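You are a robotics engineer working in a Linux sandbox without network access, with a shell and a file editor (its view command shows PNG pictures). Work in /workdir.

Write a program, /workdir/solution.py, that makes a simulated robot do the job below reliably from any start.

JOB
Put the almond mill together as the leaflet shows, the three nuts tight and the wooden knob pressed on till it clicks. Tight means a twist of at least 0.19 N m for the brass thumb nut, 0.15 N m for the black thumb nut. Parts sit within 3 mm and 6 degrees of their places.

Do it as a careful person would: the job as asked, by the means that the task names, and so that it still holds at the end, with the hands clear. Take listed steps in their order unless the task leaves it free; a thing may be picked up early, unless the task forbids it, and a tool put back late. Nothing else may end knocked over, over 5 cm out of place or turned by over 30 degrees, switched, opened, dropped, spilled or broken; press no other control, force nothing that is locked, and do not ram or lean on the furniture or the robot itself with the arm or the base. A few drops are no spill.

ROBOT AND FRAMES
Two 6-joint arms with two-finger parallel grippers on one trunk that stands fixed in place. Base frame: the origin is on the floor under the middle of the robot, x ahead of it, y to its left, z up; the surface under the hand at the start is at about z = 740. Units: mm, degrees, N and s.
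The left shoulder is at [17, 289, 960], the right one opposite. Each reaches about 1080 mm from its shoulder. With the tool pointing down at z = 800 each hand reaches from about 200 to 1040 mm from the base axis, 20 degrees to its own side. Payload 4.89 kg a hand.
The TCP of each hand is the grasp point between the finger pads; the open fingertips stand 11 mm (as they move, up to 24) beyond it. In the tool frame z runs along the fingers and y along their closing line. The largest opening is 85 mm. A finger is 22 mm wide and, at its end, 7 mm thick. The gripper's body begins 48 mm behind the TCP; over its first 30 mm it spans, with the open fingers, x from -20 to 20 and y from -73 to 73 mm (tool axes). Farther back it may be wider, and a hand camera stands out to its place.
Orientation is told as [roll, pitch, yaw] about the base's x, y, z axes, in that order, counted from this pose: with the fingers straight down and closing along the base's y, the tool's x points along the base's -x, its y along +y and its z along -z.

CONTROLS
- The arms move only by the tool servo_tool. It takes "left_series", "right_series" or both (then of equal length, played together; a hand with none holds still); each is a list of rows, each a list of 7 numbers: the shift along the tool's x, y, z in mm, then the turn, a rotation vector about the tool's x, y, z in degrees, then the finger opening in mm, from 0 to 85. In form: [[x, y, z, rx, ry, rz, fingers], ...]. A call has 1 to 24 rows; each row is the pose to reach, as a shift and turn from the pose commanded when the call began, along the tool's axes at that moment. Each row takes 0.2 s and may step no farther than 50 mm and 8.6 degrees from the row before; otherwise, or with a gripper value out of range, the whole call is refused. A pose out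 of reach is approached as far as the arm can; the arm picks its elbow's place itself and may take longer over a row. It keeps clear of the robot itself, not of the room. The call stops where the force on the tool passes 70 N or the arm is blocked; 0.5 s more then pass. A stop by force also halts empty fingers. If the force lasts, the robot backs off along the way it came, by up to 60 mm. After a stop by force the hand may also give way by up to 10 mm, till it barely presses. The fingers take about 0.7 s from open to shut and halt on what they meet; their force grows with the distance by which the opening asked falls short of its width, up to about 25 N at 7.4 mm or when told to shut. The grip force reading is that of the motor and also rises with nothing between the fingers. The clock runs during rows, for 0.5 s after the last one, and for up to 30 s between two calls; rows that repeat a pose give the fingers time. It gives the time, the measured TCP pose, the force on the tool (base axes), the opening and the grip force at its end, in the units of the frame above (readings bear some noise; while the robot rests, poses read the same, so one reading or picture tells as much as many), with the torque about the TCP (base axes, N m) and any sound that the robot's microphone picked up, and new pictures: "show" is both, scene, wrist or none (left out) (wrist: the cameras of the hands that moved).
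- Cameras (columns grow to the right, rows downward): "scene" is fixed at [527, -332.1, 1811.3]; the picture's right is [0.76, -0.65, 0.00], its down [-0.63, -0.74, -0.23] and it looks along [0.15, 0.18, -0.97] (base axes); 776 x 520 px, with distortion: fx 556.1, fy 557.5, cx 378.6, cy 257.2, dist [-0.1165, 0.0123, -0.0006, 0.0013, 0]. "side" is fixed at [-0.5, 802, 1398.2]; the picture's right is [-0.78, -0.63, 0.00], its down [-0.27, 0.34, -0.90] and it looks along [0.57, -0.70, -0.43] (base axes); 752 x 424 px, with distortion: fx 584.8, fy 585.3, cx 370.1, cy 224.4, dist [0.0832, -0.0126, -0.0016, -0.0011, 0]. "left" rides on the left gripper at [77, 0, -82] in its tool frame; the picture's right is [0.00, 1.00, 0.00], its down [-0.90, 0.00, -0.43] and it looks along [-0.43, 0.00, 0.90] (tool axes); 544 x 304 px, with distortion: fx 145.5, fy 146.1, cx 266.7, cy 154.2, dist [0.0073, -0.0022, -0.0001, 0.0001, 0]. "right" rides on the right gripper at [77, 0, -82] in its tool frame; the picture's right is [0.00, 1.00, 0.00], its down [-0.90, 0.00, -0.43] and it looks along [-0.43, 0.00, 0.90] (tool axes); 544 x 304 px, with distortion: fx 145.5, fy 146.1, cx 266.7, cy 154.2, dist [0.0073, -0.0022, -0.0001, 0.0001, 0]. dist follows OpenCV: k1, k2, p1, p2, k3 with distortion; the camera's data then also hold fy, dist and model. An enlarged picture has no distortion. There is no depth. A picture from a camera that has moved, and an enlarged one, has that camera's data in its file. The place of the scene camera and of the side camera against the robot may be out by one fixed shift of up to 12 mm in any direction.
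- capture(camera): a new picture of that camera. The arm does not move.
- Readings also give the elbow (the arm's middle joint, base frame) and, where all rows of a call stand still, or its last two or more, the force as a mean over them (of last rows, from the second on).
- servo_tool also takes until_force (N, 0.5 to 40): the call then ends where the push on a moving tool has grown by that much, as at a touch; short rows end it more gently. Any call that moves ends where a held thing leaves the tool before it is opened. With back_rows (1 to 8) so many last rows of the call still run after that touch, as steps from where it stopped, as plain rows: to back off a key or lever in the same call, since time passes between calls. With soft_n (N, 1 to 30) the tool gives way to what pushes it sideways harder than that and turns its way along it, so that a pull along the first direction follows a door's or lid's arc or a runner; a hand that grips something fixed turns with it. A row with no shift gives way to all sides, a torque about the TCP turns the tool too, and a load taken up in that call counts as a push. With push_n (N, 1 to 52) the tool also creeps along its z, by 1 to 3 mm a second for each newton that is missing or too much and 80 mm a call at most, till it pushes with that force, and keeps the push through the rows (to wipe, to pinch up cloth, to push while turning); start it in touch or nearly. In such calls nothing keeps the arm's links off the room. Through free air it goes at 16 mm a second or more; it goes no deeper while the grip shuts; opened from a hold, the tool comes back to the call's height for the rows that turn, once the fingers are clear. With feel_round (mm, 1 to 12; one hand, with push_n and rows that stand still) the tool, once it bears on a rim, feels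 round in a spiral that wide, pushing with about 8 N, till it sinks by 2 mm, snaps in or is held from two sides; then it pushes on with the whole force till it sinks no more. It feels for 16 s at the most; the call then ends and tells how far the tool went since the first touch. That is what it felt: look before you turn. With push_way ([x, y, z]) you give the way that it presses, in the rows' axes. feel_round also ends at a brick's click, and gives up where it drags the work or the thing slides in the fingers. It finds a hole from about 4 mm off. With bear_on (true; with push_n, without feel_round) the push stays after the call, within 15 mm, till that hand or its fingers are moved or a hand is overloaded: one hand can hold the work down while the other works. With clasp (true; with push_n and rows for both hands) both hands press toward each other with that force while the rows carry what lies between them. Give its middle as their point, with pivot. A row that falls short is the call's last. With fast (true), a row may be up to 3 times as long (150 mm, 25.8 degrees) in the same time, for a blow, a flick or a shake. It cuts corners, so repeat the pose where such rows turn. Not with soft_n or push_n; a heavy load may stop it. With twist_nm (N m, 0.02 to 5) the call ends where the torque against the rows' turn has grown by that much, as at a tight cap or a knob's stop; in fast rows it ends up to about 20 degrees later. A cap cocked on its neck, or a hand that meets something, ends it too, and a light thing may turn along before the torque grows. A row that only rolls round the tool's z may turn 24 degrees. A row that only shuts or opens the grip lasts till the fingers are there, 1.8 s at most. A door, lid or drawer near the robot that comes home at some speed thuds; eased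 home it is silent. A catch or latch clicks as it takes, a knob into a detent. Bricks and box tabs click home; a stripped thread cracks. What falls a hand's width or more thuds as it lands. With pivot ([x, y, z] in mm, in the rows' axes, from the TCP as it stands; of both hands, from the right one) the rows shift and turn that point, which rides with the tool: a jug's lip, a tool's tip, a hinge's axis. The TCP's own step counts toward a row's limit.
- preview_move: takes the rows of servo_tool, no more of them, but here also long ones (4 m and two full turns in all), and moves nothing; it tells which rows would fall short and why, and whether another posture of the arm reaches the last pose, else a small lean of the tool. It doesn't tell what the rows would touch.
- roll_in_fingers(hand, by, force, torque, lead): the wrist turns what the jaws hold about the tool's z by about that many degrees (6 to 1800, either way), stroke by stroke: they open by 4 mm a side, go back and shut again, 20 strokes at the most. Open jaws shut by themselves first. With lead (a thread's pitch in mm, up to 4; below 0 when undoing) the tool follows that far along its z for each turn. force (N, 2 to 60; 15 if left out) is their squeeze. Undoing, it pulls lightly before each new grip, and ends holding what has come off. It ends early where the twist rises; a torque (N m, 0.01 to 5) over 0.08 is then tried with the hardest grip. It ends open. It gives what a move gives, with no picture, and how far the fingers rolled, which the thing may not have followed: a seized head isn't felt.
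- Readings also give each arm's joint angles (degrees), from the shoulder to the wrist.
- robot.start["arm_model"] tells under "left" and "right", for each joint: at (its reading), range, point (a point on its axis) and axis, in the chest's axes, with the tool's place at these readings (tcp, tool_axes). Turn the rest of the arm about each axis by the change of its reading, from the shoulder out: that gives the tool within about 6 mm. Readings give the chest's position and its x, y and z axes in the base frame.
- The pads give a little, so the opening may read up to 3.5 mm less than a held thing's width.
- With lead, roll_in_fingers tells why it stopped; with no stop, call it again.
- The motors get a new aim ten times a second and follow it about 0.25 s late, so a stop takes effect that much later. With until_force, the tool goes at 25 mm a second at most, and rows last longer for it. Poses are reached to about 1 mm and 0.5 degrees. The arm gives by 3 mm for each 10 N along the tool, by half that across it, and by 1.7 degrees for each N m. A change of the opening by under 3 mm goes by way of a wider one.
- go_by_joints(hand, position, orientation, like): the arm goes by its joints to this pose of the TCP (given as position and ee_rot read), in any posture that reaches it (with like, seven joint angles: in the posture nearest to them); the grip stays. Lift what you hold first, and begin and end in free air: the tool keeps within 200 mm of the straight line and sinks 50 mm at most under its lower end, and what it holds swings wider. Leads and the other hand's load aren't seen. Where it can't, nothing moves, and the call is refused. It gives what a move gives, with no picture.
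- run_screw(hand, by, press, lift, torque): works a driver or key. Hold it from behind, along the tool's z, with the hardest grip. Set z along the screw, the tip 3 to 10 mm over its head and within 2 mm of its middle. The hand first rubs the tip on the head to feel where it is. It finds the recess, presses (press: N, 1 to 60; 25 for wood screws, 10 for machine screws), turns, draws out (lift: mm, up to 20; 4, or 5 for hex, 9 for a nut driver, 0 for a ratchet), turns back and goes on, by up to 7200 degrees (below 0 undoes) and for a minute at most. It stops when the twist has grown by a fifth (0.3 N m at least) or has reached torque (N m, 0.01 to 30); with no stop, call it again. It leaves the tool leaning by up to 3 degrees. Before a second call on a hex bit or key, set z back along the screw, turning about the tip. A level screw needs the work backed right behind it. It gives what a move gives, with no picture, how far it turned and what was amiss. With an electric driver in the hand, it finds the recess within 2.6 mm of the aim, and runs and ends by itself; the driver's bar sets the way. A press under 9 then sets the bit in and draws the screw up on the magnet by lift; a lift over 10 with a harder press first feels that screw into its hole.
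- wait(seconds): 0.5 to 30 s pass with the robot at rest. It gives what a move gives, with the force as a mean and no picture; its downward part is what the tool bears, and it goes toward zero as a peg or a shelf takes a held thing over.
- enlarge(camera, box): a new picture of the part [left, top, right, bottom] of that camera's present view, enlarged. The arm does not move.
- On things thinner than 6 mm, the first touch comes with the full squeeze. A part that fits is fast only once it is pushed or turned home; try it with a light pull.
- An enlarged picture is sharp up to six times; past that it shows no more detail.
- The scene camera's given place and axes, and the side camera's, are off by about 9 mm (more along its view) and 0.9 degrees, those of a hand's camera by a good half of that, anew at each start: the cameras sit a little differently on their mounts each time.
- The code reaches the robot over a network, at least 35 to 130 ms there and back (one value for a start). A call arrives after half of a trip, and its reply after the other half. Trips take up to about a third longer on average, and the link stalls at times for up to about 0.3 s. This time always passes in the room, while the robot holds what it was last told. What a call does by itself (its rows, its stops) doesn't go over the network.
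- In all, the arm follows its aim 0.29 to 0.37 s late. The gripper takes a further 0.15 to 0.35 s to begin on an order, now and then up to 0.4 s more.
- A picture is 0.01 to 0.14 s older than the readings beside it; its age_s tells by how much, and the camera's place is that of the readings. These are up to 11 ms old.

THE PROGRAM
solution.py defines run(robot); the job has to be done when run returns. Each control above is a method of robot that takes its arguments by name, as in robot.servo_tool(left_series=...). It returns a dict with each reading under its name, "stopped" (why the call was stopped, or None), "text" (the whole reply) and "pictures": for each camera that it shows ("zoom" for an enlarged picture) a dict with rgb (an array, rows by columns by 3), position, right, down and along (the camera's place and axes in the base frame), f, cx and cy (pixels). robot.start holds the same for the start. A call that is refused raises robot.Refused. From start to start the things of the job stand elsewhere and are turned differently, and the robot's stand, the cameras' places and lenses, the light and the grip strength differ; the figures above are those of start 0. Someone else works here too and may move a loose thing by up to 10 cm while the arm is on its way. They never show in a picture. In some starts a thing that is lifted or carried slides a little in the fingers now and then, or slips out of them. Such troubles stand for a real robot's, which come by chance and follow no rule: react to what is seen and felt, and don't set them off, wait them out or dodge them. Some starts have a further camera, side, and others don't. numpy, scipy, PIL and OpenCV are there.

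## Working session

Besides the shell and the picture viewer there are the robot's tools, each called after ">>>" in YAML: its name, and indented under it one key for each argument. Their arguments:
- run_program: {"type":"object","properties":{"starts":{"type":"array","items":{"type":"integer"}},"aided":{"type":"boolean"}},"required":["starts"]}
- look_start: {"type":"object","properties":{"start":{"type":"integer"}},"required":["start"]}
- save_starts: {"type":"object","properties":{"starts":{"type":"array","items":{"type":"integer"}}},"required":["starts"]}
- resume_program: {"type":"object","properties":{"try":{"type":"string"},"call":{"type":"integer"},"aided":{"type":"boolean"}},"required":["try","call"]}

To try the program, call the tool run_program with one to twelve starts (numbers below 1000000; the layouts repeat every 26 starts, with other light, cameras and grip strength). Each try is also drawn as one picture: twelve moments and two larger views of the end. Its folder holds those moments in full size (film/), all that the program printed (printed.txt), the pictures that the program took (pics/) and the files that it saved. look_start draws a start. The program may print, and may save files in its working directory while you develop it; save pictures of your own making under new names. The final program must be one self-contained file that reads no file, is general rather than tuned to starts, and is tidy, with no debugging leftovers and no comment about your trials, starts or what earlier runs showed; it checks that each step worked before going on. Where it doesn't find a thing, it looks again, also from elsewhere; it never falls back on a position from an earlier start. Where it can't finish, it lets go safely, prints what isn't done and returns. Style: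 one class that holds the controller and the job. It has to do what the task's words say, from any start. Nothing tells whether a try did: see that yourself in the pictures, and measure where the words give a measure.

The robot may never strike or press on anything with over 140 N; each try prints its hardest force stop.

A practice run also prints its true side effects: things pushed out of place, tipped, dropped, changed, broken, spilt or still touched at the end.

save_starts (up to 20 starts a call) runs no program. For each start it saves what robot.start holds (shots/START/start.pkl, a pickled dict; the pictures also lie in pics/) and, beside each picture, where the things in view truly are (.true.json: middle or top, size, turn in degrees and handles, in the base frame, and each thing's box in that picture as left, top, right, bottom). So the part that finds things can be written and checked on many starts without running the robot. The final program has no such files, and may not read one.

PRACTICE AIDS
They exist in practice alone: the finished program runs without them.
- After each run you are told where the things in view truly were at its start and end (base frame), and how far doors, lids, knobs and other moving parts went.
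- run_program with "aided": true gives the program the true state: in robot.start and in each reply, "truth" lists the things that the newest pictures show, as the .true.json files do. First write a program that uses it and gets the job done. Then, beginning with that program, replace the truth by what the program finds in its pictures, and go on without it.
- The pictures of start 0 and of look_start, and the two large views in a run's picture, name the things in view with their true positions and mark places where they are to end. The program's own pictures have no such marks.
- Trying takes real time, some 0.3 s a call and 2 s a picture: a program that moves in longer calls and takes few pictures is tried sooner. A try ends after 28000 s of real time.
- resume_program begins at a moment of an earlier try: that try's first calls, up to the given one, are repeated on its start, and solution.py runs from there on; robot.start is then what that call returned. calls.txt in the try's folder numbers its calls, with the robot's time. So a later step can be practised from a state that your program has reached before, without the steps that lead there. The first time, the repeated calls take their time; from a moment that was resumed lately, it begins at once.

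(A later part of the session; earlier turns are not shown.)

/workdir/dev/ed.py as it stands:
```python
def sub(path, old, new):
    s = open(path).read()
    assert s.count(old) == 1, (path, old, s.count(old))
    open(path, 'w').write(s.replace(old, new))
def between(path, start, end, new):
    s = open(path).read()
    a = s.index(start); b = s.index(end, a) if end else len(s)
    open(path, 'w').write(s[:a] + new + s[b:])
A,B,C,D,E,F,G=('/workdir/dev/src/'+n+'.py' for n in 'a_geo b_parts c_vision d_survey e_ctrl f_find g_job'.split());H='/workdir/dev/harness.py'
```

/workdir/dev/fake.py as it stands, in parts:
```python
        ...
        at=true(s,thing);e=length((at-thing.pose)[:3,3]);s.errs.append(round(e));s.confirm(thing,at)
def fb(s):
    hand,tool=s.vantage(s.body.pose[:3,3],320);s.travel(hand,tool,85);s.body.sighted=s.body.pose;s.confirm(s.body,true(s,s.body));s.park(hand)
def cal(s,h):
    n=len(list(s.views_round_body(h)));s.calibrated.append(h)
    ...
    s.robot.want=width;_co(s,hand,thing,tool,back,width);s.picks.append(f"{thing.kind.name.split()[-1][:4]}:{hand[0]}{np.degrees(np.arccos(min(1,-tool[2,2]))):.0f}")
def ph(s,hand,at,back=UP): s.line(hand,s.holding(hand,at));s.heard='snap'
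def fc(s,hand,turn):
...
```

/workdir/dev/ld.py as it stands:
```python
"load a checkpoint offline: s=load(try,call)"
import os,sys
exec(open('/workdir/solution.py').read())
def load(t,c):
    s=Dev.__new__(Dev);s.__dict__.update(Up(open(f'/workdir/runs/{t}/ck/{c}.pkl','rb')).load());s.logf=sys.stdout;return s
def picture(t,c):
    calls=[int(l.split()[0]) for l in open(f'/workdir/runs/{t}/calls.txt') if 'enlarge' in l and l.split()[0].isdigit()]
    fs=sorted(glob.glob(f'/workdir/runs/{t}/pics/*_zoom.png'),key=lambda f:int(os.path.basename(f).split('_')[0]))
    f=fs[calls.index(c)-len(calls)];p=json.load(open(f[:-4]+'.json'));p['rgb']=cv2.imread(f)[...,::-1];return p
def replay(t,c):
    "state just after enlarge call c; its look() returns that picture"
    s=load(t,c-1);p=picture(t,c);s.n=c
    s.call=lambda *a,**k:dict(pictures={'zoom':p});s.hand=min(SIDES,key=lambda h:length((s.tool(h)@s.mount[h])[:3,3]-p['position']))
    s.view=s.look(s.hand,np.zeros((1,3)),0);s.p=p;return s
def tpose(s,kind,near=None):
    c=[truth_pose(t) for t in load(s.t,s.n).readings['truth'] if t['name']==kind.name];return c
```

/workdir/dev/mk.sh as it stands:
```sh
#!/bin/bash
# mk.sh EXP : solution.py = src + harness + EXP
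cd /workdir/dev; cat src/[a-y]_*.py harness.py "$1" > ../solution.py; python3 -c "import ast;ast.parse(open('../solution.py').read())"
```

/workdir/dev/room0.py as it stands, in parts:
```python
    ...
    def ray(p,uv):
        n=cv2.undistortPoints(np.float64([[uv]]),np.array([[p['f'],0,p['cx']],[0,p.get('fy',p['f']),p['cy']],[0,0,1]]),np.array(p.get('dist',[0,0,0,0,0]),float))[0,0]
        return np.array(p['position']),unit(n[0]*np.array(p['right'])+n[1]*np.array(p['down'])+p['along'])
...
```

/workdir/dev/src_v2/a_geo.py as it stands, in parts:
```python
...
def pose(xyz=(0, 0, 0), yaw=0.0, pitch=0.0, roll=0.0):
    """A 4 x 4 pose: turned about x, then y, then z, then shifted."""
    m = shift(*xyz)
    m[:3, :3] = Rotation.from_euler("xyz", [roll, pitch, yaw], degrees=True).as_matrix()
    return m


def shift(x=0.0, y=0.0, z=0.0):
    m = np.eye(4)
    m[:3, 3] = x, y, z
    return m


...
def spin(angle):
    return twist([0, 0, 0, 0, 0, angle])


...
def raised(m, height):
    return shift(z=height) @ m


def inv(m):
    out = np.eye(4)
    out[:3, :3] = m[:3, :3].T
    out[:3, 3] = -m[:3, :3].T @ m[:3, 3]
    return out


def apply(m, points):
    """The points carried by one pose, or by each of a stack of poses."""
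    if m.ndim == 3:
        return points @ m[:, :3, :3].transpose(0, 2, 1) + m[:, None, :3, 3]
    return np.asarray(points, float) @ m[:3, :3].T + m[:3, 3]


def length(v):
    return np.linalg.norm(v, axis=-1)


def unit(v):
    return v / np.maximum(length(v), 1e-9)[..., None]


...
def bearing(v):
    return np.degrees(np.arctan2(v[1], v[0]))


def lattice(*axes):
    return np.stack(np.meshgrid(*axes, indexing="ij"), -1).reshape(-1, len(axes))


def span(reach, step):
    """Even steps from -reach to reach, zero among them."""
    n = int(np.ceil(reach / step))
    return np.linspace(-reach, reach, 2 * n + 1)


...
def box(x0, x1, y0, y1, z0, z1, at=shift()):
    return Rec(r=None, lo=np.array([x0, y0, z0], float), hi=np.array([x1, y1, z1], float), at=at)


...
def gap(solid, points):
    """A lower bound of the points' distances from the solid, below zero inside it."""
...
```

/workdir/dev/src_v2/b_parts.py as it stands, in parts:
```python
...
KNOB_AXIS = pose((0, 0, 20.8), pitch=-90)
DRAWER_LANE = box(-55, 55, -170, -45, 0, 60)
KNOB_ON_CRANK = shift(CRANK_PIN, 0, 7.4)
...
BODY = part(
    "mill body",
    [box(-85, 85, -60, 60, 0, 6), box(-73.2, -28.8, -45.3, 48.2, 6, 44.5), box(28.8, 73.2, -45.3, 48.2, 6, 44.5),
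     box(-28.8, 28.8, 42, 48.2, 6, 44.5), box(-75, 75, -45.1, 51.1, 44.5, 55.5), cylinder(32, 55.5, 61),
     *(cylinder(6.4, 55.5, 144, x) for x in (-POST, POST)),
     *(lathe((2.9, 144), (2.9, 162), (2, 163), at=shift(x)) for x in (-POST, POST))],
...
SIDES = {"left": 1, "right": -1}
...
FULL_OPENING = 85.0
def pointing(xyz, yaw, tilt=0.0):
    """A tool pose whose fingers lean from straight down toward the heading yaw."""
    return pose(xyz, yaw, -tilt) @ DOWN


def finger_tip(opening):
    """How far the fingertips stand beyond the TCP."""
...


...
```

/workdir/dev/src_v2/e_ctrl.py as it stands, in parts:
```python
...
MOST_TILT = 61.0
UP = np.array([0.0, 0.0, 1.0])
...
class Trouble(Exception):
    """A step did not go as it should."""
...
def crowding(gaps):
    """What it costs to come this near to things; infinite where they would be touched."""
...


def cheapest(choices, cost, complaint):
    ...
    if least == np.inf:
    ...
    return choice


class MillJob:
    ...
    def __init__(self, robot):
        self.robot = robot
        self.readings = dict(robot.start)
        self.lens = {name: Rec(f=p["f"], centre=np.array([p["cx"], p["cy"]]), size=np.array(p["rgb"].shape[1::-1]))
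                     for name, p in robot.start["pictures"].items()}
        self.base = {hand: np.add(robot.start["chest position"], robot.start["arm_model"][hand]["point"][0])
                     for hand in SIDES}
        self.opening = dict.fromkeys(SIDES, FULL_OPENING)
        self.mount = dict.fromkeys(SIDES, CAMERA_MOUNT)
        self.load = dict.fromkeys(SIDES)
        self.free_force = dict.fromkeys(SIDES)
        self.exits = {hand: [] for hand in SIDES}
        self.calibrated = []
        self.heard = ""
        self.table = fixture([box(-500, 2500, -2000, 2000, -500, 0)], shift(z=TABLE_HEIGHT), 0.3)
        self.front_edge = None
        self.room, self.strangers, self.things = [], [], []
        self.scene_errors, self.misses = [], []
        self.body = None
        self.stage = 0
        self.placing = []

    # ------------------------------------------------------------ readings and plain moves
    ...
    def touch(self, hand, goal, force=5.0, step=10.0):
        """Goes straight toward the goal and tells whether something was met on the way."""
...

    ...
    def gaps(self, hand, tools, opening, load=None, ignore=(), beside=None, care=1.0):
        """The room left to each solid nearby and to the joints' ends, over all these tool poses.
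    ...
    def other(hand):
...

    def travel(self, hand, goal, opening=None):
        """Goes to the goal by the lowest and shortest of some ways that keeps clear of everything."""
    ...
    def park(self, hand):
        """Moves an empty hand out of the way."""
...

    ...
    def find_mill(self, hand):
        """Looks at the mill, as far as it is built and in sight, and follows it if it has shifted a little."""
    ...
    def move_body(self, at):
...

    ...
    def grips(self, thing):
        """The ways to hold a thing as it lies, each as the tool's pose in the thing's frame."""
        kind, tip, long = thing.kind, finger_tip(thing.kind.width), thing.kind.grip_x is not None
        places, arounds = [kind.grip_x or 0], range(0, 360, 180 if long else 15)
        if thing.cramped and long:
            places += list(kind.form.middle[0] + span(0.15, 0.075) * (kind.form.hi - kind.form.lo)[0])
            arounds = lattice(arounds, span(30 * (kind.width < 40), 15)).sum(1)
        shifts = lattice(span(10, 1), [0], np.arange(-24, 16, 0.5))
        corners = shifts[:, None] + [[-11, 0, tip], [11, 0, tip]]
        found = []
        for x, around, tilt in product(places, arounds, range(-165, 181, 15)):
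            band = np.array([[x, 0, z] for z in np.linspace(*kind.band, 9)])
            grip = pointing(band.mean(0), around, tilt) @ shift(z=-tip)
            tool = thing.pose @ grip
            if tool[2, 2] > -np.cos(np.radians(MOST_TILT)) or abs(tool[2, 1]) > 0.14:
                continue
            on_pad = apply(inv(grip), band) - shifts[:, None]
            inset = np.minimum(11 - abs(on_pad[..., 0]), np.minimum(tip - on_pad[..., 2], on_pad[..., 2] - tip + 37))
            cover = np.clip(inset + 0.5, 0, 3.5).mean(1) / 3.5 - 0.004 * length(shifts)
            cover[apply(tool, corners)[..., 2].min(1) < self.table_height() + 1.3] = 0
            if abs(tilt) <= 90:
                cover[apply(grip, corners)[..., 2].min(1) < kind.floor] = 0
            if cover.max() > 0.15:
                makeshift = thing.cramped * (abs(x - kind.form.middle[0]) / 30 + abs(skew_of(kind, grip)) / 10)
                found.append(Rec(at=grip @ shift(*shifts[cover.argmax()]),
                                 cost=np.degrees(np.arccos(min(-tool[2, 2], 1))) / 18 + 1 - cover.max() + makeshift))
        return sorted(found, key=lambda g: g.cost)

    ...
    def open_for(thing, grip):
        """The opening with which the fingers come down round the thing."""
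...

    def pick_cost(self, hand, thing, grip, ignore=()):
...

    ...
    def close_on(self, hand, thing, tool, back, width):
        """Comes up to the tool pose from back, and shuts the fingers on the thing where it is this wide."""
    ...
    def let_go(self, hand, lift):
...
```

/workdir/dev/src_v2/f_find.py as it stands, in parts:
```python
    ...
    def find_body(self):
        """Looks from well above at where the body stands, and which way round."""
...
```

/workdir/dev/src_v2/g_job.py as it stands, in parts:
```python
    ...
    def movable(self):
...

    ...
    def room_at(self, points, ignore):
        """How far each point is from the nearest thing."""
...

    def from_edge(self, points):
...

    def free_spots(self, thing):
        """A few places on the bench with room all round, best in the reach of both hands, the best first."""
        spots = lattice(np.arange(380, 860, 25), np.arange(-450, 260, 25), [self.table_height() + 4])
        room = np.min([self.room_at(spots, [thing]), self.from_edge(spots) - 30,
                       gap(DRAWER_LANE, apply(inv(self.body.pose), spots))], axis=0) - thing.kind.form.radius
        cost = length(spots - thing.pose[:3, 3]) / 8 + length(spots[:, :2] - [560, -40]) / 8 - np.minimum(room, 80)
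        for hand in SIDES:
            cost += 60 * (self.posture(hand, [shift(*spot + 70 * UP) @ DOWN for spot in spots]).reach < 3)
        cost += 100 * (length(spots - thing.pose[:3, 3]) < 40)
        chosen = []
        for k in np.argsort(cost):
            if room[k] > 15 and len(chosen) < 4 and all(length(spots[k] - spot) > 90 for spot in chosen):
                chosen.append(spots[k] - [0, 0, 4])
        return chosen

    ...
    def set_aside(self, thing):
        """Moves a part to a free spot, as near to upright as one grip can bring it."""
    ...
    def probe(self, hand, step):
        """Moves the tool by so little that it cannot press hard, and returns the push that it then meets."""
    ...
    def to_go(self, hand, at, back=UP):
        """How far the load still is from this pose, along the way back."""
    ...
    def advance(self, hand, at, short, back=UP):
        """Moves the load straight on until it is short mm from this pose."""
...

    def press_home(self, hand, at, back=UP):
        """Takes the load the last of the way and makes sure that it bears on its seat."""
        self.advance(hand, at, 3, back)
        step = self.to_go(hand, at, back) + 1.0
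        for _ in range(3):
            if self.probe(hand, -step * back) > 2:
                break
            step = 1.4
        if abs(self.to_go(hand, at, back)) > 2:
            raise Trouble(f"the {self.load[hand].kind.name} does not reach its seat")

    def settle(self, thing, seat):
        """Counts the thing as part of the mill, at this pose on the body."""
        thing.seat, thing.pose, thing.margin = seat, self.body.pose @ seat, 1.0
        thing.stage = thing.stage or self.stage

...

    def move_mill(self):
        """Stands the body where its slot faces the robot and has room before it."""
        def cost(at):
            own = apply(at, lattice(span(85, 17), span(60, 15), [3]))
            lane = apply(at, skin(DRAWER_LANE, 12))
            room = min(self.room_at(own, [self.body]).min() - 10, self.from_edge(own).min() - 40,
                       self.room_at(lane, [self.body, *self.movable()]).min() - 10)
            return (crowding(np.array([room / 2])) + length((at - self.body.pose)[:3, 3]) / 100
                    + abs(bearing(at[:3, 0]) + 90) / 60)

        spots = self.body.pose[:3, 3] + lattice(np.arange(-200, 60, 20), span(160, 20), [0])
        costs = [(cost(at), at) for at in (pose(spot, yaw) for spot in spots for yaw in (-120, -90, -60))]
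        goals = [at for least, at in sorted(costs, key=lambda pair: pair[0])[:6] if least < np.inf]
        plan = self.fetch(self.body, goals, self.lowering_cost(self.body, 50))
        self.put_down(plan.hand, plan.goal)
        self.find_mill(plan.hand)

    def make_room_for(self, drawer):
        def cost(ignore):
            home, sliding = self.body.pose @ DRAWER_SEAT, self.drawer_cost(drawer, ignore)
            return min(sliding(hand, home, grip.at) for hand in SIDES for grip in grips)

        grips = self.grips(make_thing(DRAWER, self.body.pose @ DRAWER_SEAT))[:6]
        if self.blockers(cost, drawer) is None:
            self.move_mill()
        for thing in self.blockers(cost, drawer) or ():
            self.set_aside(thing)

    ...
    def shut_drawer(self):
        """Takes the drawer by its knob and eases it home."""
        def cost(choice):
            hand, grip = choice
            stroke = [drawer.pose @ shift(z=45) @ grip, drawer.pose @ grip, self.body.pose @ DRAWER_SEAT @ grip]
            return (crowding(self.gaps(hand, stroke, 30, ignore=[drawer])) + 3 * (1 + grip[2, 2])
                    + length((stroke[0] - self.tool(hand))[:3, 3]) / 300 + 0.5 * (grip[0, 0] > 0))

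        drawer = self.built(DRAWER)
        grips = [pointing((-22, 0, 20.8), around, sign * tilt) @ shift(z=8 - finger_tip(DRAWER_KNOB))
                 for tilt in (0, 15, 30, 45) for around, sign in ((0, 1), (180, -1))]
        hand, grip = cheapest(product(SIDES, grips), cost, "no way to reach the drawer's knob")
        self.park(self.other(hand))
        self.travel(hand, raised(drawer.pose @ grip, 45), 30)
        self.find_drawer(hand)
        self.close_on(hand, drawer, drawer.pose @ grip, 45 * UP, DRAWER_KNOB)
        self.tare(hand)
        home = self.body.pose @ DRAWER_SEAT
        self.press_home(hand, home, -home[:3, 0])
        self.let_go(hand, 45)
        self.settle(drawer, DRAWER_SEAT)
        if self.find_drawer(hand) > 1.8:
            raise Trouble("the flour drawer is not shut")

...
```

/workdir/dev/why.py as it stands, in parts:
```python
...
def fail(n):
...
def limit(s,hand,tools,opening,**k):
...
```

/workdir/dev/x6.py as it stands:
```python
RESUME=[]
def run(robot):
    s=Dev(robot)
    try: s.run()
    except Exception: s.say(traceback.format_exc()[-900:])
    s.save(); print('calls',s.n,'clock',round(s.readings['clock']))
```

```bash
cd /workdir/dev; cat > /tmp/p4.py <<'E'
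import sys; sys.path.insert(0,'/workdir/dev')
from ed import *
sub(B,"DRAWER_LANE = box(-55, 55, -170, -45, 0, 60)","BODY_AND_LANE = box(-85, 85, -170, 60, 0, 60)")
sub(E,"        self.placing = []\n","        self.placing, self.track = [], []\n")
sub(E,'''            if tool[2, 2] > -np.cos(np.radians(MOST_TILT)) or abs(tool[2, 1]) > 0.14:
                continue
''','''            rides_up = long and around % 180 and abs(tilt) % 150 == 15
            if tool[2, 2] > -np.cos(np.radians(MOST_TILT)) or abs(tool[2, 1]) > 0.14 or rides_up:
                continue
''')
sub(G,'''        room = np.min([self.room_at(spots, [thing]), self.from_edge(spots) - 30,
                       gap(DRAWER_LANE, apply(inv(self.body.pose), spots))], axis=0) - thing.kind.form.radius
''','''        reserved = [gap(BODY_AND_LANE, apply(inv(at), spots)) for at in [self.body.pose, *self.track]]
        room = np.min([self.room_at(spots, [thing]), self.from_edge(spots) - 30, *reserved], axis=0) - thing.kind.form.radius
''')
between(G,"    def move_mill(self):","    def make_room_for",'''    def slide_mill(self, suits):
        """Slides the body away from what stands before its slot, to where suits(things to ignore) is finite."""
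        def way_cost(way):
            swept = np.vstack([footprint + k * way for k in np.linspace(0.2, 1, 5)])
            if self.room_at(swept, [body, *self.movable()]).min() < 5 or self.from_edge(swept).min() < 40:
                return np.inf
            self.move_body(shift(*way - 15 * unit(way)) @ start)
            least = suits(self.movable())
            self.move_body(start)
            return least + length(way) / 30

        def grip_cost(choice):
            hand, tool = choice
            stroke = [shift(*k * way + h * UP) @ tool for k in (0, 0.5, 1) for h in (0, 60, 130)]
            return (crowding(self.gaps(hand, stroke, FULL_OPENING, ignore=[body]))
                    + self.pick_cost(hand, body, inv(start) @ tool))

        body, start = self.body, self.body.pose
        footprint = apply(start, lattice(span(85, 17), span(60, 15), [3]))
        ways = [(start @ spin(a))[:3, 1] * d for a in (0, 30, -30) for d in range(40, 220, 20)]
        way = cheapest(ways, way_cost, "no place for the mill with room before its slot")
        self.track = [shift(*k * way) @ start for k in (0.5, 1)]
        for thing in self.movable():
            points = apply(thing.pose, thing.kind.form.skin)
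            if min(cdist(footprint + k * way, points).min() for k in (0.5, 1)) < 22:
                self.set_aside(thing)
        self.track = []
        socket = apply(start, [0, 0, BODY.floor + finger_tip(BODY.width)])
        hand, tool = cheapest(product(SIDES, [pointing(socket, bearing(way) + a) for a in (90, -90)]), grip_cost,
                              "no way to take hold of the mill body")
        self.park(self.other(hand))
        self.travel(hand, raised(tool, 130), self.open_for(body, inv(start) @ tool))
        self.find_mill(hand)
        self.close_on(hand, body, body.pose @ inv(start) @ tool, 130 * UP, BODY.width)
        self.touch(hand, shift(*way) @ self.tool(hand), 35)
        self.exits[hand] = [self.tool(hand)[:3, 3] + 130 * UP]
        self.let_go(hand, 130)
        self.move_body(pose([*body.pose[:2, 3], start[2, 3]], bearing(start[:3, 0])))
        self.find_body()

''')
sub(G,"            self.move_mill()\n","            self.slide_mill(cost)\n")
between(G,"    def press_home(self","    def settle",'''    def press_home(self, hand, at, back=UP, push=2.0):
        """Takes the load the last of the way and makes sure that it bears on its seat with this push."""
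        self.advance(hand, at, 3, back)
        step = self.to_go(hand, at, back) + 1.0
        for _ in range(2 + round(push / 2)):
            if self.probe(hand, -step * back) > push:
                break
            step = 1.4
        if not -2 - push / 2 < self.to_go(hand, at, back) < 2:
            raise Trouble(f"the {self.load[hand].kind.name} does not reach its seat")

''')
sub(G,"self.press_home(hand, home, -home[:3, 0])","self.press_home(hand, home, -home[:3, 0], 7.5)")
sub('/workdir/dev/fake.py',"def ph(s,hand,at,back=UP):","def ph(s,hand,at,back=UP,push=0):")
sub('/workdir/dev/fake.py',"def fb(s):\n","def fb(s):\n    if s.calibrated: print('slid to',s.body.pose[:3,3]);return\n")
E
python3 /tmp/p4.py && ./mk.sh x6.py; grep -n "DRAWER_LANE" src/*.py; export OMP_NUM_THREADS=1; (python3 fake.py 16 > /tmp/fa.txt 2>&1 &  python3 fake.py 15 > /tmp/fb.txt 2>&1; wait); cat /tmp/fa.txt /tmp/fb.txt | grep -v "^survey\|^calls" | cut -c1-350; grep close_on /tmp/fake15/log.txt | grep set_aside | cut -c1-150
```

```text
== 16
Trouble with the drawer: no way to take hold of the mill body
  at 44 fit_drawer/slide_drawer_in/make_room_for/slide_mill/cheapest
7s draw:l0 cone:l0 [1, 2]
== 15
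The mill is put together.
38s draw:l0 draw:l15 bush:r0 spin:l15 cone:l45 ring:l45 hopp:r30 brid:r30 brid:r0 nut:r0 nut:l0 bush:l15 coll:r0 cran:r0 nut:r0 cran:l67 knob:r0 [3, 6, 1, 4, 2, 5, 7, 2, 1, 2, 3, 3, 1, 2]
139 t203 ck/lower_onto/bring/fetch/free_up/set_aside/take/co/close_on   R [961.4, -530.7, 779.5] [-0.0, -30.0, -5.0] F[-0.5, 0.0, -0.7] T[0.01, 0.0, -
140 t204 er_onto/bring/fetch/free_up/set_aside/take/co/close_on/touch  {'until_force': 8} R [961.4, -530.7, 768.2] [-0.0, -30.0, -5.0] F[-0.5, 0.0, -0
141 t205 o/bring/fetch/free_up/set_aside/take/co/close_on/set_fingers   R [961.4, -530.7, 768.2] [-0.0, -30.0, -5.0] F[-0.5, 0.0, -0.7] T[0.01, 0.0, -
```

```bash
cd /workdir/dev; awk '$1>=227 && $1<=250' ../runs/019_start15/log.txt | grep "close_on\|put_down" | grep -v "^  " | cut -c1-200; grep "hold mill bridge" ../runs/019_start15/log.txt | cut -c1-170;  grep "set_aside/take/close_on" ../runs/019_start7/log.txt | cut -c1-200 | head -4; grep "hold mill crank" ../runs/019_start7/log.txt | cut -c1-170; cat > e6.py <<'E'
exec(open('/workdir/dev/why.py').read())
s=fail(16);b=s.body;sock=apply(b.pose,[0,0,BODY.floor+finger_tip(64)])
for h in SIDES:
  for yaw in (90,-90,60,120):
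    t=pointing(sock,yaw);print(h,yaw,[limit(s,h,[raised(t,z)],76) for z in (0,60,130)],[limit(s,h,[shift(-100,0,z)@t],85,ignore=[b]) for z in (0,60,130)])
E
python3 e6.py | sed 's/np.float64//g'
```

```text
239 t382 stack/lower_onto/bring/fetch/free_up/set_aside/take/close_on   R [963.1, -519.1, 777.3] [0.0, -0.2, 7.6] F[0.1, 0.0, 0.4] T[0.05, -0.01, 0.0] w30.4  
240 t383 lower_onto/bring/fetch/free_up/set_aside/take/close_on/touch  {'until_force': 8} R [963.8, -519.1, 764.1] [0.0, -0.1, 7.6] F[0.4, 0.1, 0.4] T[0.0, -0.03, 0.0] w30.4  
241 t384 onto/bring/fetch/free_up/set_aside/take/close_on/set_fingers   R [963.9, -518.8, 764.9] [0.1, 0.3, 7.6] F[0.3, 0.1, 2.3] T[-0.02, 0.17, -0.05] w26.1  
244 t390 ack/lower_onto/bring/fetch/free_up/set_aside/put_down/travel   R [530.0, 51.6, 809.1] [-0.4, 0.5, 60.2] F[-0.3, 0.8, -0.7] T[0.02, 0.0, -0.02] w26.1  
245 t390 _onto/bring/fetch/free_up/set_aside/put_down/check_hold/look enlarge    
246 t392 bda>/stack/lower_onto/bring/fetch/free_up/set_aside/put_down   R [530.3, 50.8, 771.0] [0.3, 0.1, 60.2] F[-0.2, 1.2, -0.9] T[0.01, -0.01, 0.02] w26.1  
247 t393 tack/lower_onto/bring/fetch/free_up/set_aside/put_down/touch  {'until_force': 4} R [530.6, 50.1, 765.0] [-0.2, 0.3, 60.2] F[-1.3, -0.1, -0.5] T[0.03, -0.01, 0.04] w26.1 stopped in row 3 (righ
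248 t395 to/bring/fetch/free_up/set_aside/put_down/let_go/set_fingers   R [530.6, 50.1, 765.0] [-0.2, 0.2, 60.2] F[-0.2, -0.7, -0.2] T[0.0, 0.02, 0.0] w32.8  
249 t396 ack/lower_onto/bring/fetch/free_up/set_aside/put_down/let_go   R [531.6, 51.0, 813.9] [-0.2, 0.2, 60.2] F[0.9, 0.3, 0.4] T[0.01, -0.03, -0.01] w32.8  
  hold mill bridge [ 0.05  0.01 -0.02 -0.   -0.09  0.18] 0.99 [ 0.07  0.02 -0.02 -0.01 -0.12  0.18] 0.99 T[-0.35 -0.16  0.37] yaw 0 tilt 0
  hold mill bridge [-0.03 -0.03  0.    0.01  0.14  0.01] 0.99 [-0.06 -0.07 -0.08  0.02  0.22  0.04] 0.99 T[ 0.21  0.09 -1.34] yaw -0 tilt 1
  hold mill bridge [ 0.05 -0.02  0.    0.01  0.06  0.1 ] 0.98 [ 0.05 -0.07  0.    0.02  0.07  0.14] 0.98 T[-0.05 -0.09  0.12] yaw -0 tilt 0
  hold mill bridge [-0.03 -0.01 -0.04  0.   -0.02 -0.12] 0.9 [ 0.01 -0.04 -0.59  0.01  0.33 -0.04] 0.94 T[ 0.22 -0.38 -0.88] yaw -0 tilt 0
234 t351 stack/lower_onto/bring/fetch/free_up/set_aside/take/close_on   L [544.1, -184.0, 805.4] [-0.3, 0.3, -0.2] F[-0.1, -0.5, 0.6] T[0.01, 0.04, -0.04] w41.4  
235 t352 lower_onto/bring/fetch/free_up/set_aside/take/close_on/touch  {'until_force': 8} L [546.3, -185.5, 785.7] [0.0, 0.0, -0.2] F[0.5, 0.8, 0.1] T[0.01, 0.0, -0.01] w41.4  
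236 t354 onto/bring/fetch/free_up/set_aside/take/close_on/set_fingers   L [545.6, -186.1, 785.8] [0.0, 0.0, 0.3] F[0.3, 0.1, 0.7] T[-0.02, 0.02, 0.01] w28.2  
399 t652 stack/lower_onto/bring/fetch/free_up/set_aside/take/close_on   R [772.8, 34.2, 782.9] [0.2, 59.9, 150.4] F[-0.1, -0.3, 0.1] T[-0.02, -0.05, 0.03] w35.9  
  hold mill crank [-0.03 -0.06 -0.01 -0.04 -0.03  0.07] 0.4 [ 0.81 -1.55  0.87 -0.99 -1.83  1.68] 0.54 T[-0.08  0.77  0.01] yaw -4 tilt 0
  hold mill crank [-0.04  0.04  0.01  0.03  0.   -0.05] 0.54 [ 0.07 -1.11 -0.3  -0.75  0.15  1.2 ] 0.73 T[ 0.59  1.37 -0.66] yaw -2 tilt 2
  hold mill crank [-0.06  0.   -0.04  0.   -0.16 -0.01] 0.9 [ 0.09 -0.   -0.64  0.01  1.18  0.  ] 0.91 T[-1.03 -0.42  0.18] yaw 0 tilt 0
  hold mill crank [-0.02 -0.01  0.   -0.    0.04  0.15] 0.78 [-0.6   0.03 -0.4  -0.01  2.37  0.01] 0.78 T[1.11 0.2  0.27] yaw 0 tilt 0
left 90 [('mill body', (-3.4)), ('black thumb nut', (9.9)), ('black thumb nut', (5.6))] [('black thumb nut', (17.4)), ('black thumb nut', (17.4)), ('black thumb nut', (17.4))]
left -90 [('mill body', (-3.4)), ('black thumb nut', (9.9)), ('black thumb nut', (5.6))] [('black thumb nut', (32.8)), ('black thumb nut', (30.1)), ('black thumb nut', (25.2))]
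left 60 [('mill body', (4.2)), ('black thumb nut', (9.9)), ('black thumb nut', (5.6))] [('black thumb nut', (27.4)), ('black thumb nut', (27.4)), ('black thumb nut', (25.2))]
left 120 [('mill body', (4.2)), ('black thumb nut', (8.5)), ('black thumb nut', (5.6))] [('black thumb nut', (7.4)), ('black thumb nut', (7.4)), ('black thumb nut', (7.4))]
right 90 [('mill body', (-3.4)), ('black thumb nut', (23.9)), ('black thumb nut', (19.2))] [('black thumb nut', (33.2)), ('black thumb nut', (33.2)), ('black thumb nut', (33.2))]
right -90 [('mill body', (-3.4)), ('black thumb nut', (20.9)), ('black thumb nut', (19.2))] [('black thumb nut', (20.1)), ('black thumb nut', (20.1)), ('black thumb nut', (20.1))]
right 60 [('mill body', (4.2)), ('black thumb nut', (23.9)), ('black thumb nut', (19.2))] [('black thumb nut', (43.2)), ('black thumb nut', (43.2)), ('black thumb nut', (40.3))]
right 120 [('mill body', (4.2)), ('black thumb nut', (22.4)), ('black thumb nut', (19.2))] [('black thumb nut', (23.2)), ('black thumb nut', (23.2)), ('black thumb nut', (23.2))]
```

```bash
cd /workdir/dev; python3 - <<'E'
from ed import *
sub(G,'''        hand, tool = cheapest(product(SIDES, [pointing(socket, bearing(way) + a) for a in (90, -90)]), grip_cost,
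                              "no way to take hold of the mill body")
''','''        tools = [pointing(socket, bearing(way) + a) for a in (90, -90, 65, -65, 115, -115)]
        hand, tool = cheapest(product(SIDES, tools), grip_cost, "no way to take hold of the mill body")
''')
E
./mk.sh x6.py; OMP_NUM_THREADS=1 python3 fake.py 16 | cut -c1-300; grep -h "seen\|  crank\|caught\|heard" ../runs/019_start{3,15}/log.txt | cut -c1-150 | sed 's/<lambda>//' | grep -v "seen \(bronze\|grinding\|mill\)" | tail -44
```

```text
== 16
survey ['mill body'] []
slid to [678.1 -59.5 740. ]
The mill is put together.
calls 349 clock 474
39s draw:l0 cone:l0 body:r0 draw:r0 draw:r0 bush:r0 spin:l0 cone:l45 ring:l45 hopp:r30 brid:r15 nut:r15 nut:l0 nut:r15 nut:r0 bush:l0 coll:r0 cran:r0 nut:r0 cran:l67 knob:r15 [1, 2, 2, 1, 2, 2, 4, 1, 3, 4, 2, 3, 2, 1]
  seen brass thumb nut [-0.16  0.02 -0.26  0.11 -0.03  0.  ] 0.64 113 T[ 0.24 -0.18 -0.04] yaw -0 tilt 0
313 t545 /fit_brass_nut/bring/hold_over/travel   R [612.4, -79.2, 956.5] [-0.5, 0.4, 41.0] F[1.2, 0.8, -0.5] T[-0.04, 0.03, 0.0] w0.3 stopped 
  seen brass thumb nut [ 0.88  0.56  0.09  0.03 -0.05  0.01] 0.56 112 T[ 0.83  0.83 -0.04] yaw -0 tilt 0
  seen red collar [-0.29  0.82  0.11  0.03  0.17 -0.  ] 0.85 113 T[-0.83  0.04 -0.04] yaw 0 tilt 0
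  crank [ 0.6  -0.31  2.31  0.05 11.24 -0.21] 0.87 159 T[ -1.33  -1.34 -18.36] yaw 0 tilt 12
  crank [ 0.73  0.06  2.38  0.43 11.96  0.21] 0.92 210 T[ -1.58  -0.97 -18.42] yaw -0 tilt 12
  seen black thumb nut [-0.44 -1.55  0.04 -0.07 -0.06 -0.  ] 0.71 151 T[-1.   -1.4   0.56] yaw -0 tilt 1
  crank [1.04 0.06 1.   0.5  1.71 0.5 ] 0.85 175 T[-0.48 -0.23 -2.04] yaw -1 tilt 1
  crank [ 1.06  1.31  0.35 -0.04  0.28 -1.85] 0.9 115 T[-1.7   0.59 -1.39] yaw 1 tilt 1
578 t1002 fit_knob/probe   R [658.8, -139.9, 964.5] [0.2, 0.2, 24.0] F[0.8, 0.0, 1.5] T[0.1, -0.06, -0.04] w28.9  heard: snap
  crank [ 0.88  0.5  -0.22  0.12  2.    1.22] 0.95 109 T[-1.31 -0.04 -0.82] yaw -0 tilt 1
  seen wooden knob [ 1.78 -0.22 -0.04  0.16  0.44  0.01] 0.83 156 T[-1.6  -1.44 -0.44] yaw -0 tilt 1
  crank [ 1.65  0.38  0.92  0.37  0.4  -0.94] 0.88 113 T[-0.65  0.43 -1.96] yaw 1 tilt 1
  caught grinding ring 185 5 [0. 0. 0. 0. 0. 0.] 3.7 [4.5 0.1 6.2] T[-0.77 -0.13  2.4 ] yaw 0 tilt 2
  seen brass thumb nut [ 0.25 -0.3  -0.21  0.1  -0.02 -0.01] 0.61 113 T[ 0.06 -0.81 -0.1 ] yaw -0 tilt 0
  seen brass thumb nut [ 0.46 -0.12 -0.1   0.02 -0.08  0.  ] 0.53 113 T[ 0.03 -0.4  -0.1 ] yaw -0 tilt 0
  caught bronze bush 415 7.3 [0. 0. 0. 0. 0. 0.] 6.6 [ 0.  -0.5  4.7] T[-3.21  1.45  7.9 ] yaw -0 tilt 1
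  caught bronze bush 424 7.3 [-0.72  0.54  0.    0.    0.    0.  ] 6.4 [0.5 0.5 5.3] T[-3.21  1.45  7.9 ] yaw -0 tilt 1
  seen red collar [0.34 0.08 0.1  0.11 0.02 0.  ] 0.75 109 T[-0.08  0.65 -0.1 ] yaw -0 tilt 0
  crank [-0.39 -0.06  2.75  0.11 12.82 -1.03] 0.89 168 T[ -1.87   0.8  -17.85] yaw -0 tilt 12
  crank [-0.25 -0.22  2.71 -0.22 13.1  -0.12] 0.94 210 T[ -1.83   0.63 -17.8 ] yaw -0 tilt 12
  seen black thumb nut [ 0.08  0.76  0.01 -0.07 -0.16  0.  ] 0.72 151 T[-0.07  0.45  0.5 ] yaw 0 tilt 0
  crank [ 0.59 -0.51 -0.23  0.14  0.58  0.19] 0.94 173 T[-0.47 -0.26  0.13] yaw 0 tilt 0
  crank [ 1.28  0.32  0.93  0.1   2.48 -0.42] 0.89 174 T[ 0.26 -0.13 -1.03] yaw 0 tilt 1
  crank [-0.16  0.28 -0.26  0.05  1.02  0.03] 0.82 151 T[-1.18 -0.76  0.16] yaw -0 tilt 1
593 t947 fit_knob/probe   R [705.2, -218.2, 965.9] [0.1, 0.0, 10.1] F[0.5, 0.0, 1.6] T[0.03, -0.07, 0.05] w28.3  heard: snap
  crank [ 0.9  -0.06 -0.22  0.05 -0.55 -0.05] 0.95 111 T[-0.7   0.15  0.12] yaw 1 tilt 1
  seen wooden knob [ 0.78  0.26  0.43  0.23  0.37 -0.  ] 0.88 147 T[-0.95 -0.54  0.5 ] yaw -0 tilt 1
  crank [ 0.74 -0.42  0.38  0.37  2.47  1.72] 0.96 113 T[-0.38 -0.22 -0.48] yaw -1 tilt 1
```

```bash
cd /workdir/dev; grep -h -o "heard[^|]*" ../runs/019_*/log.txt | sort | uniq -c; ./mk.sh x6.py
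```

```text
      3 heard: snap
      1 heard: thud 
```

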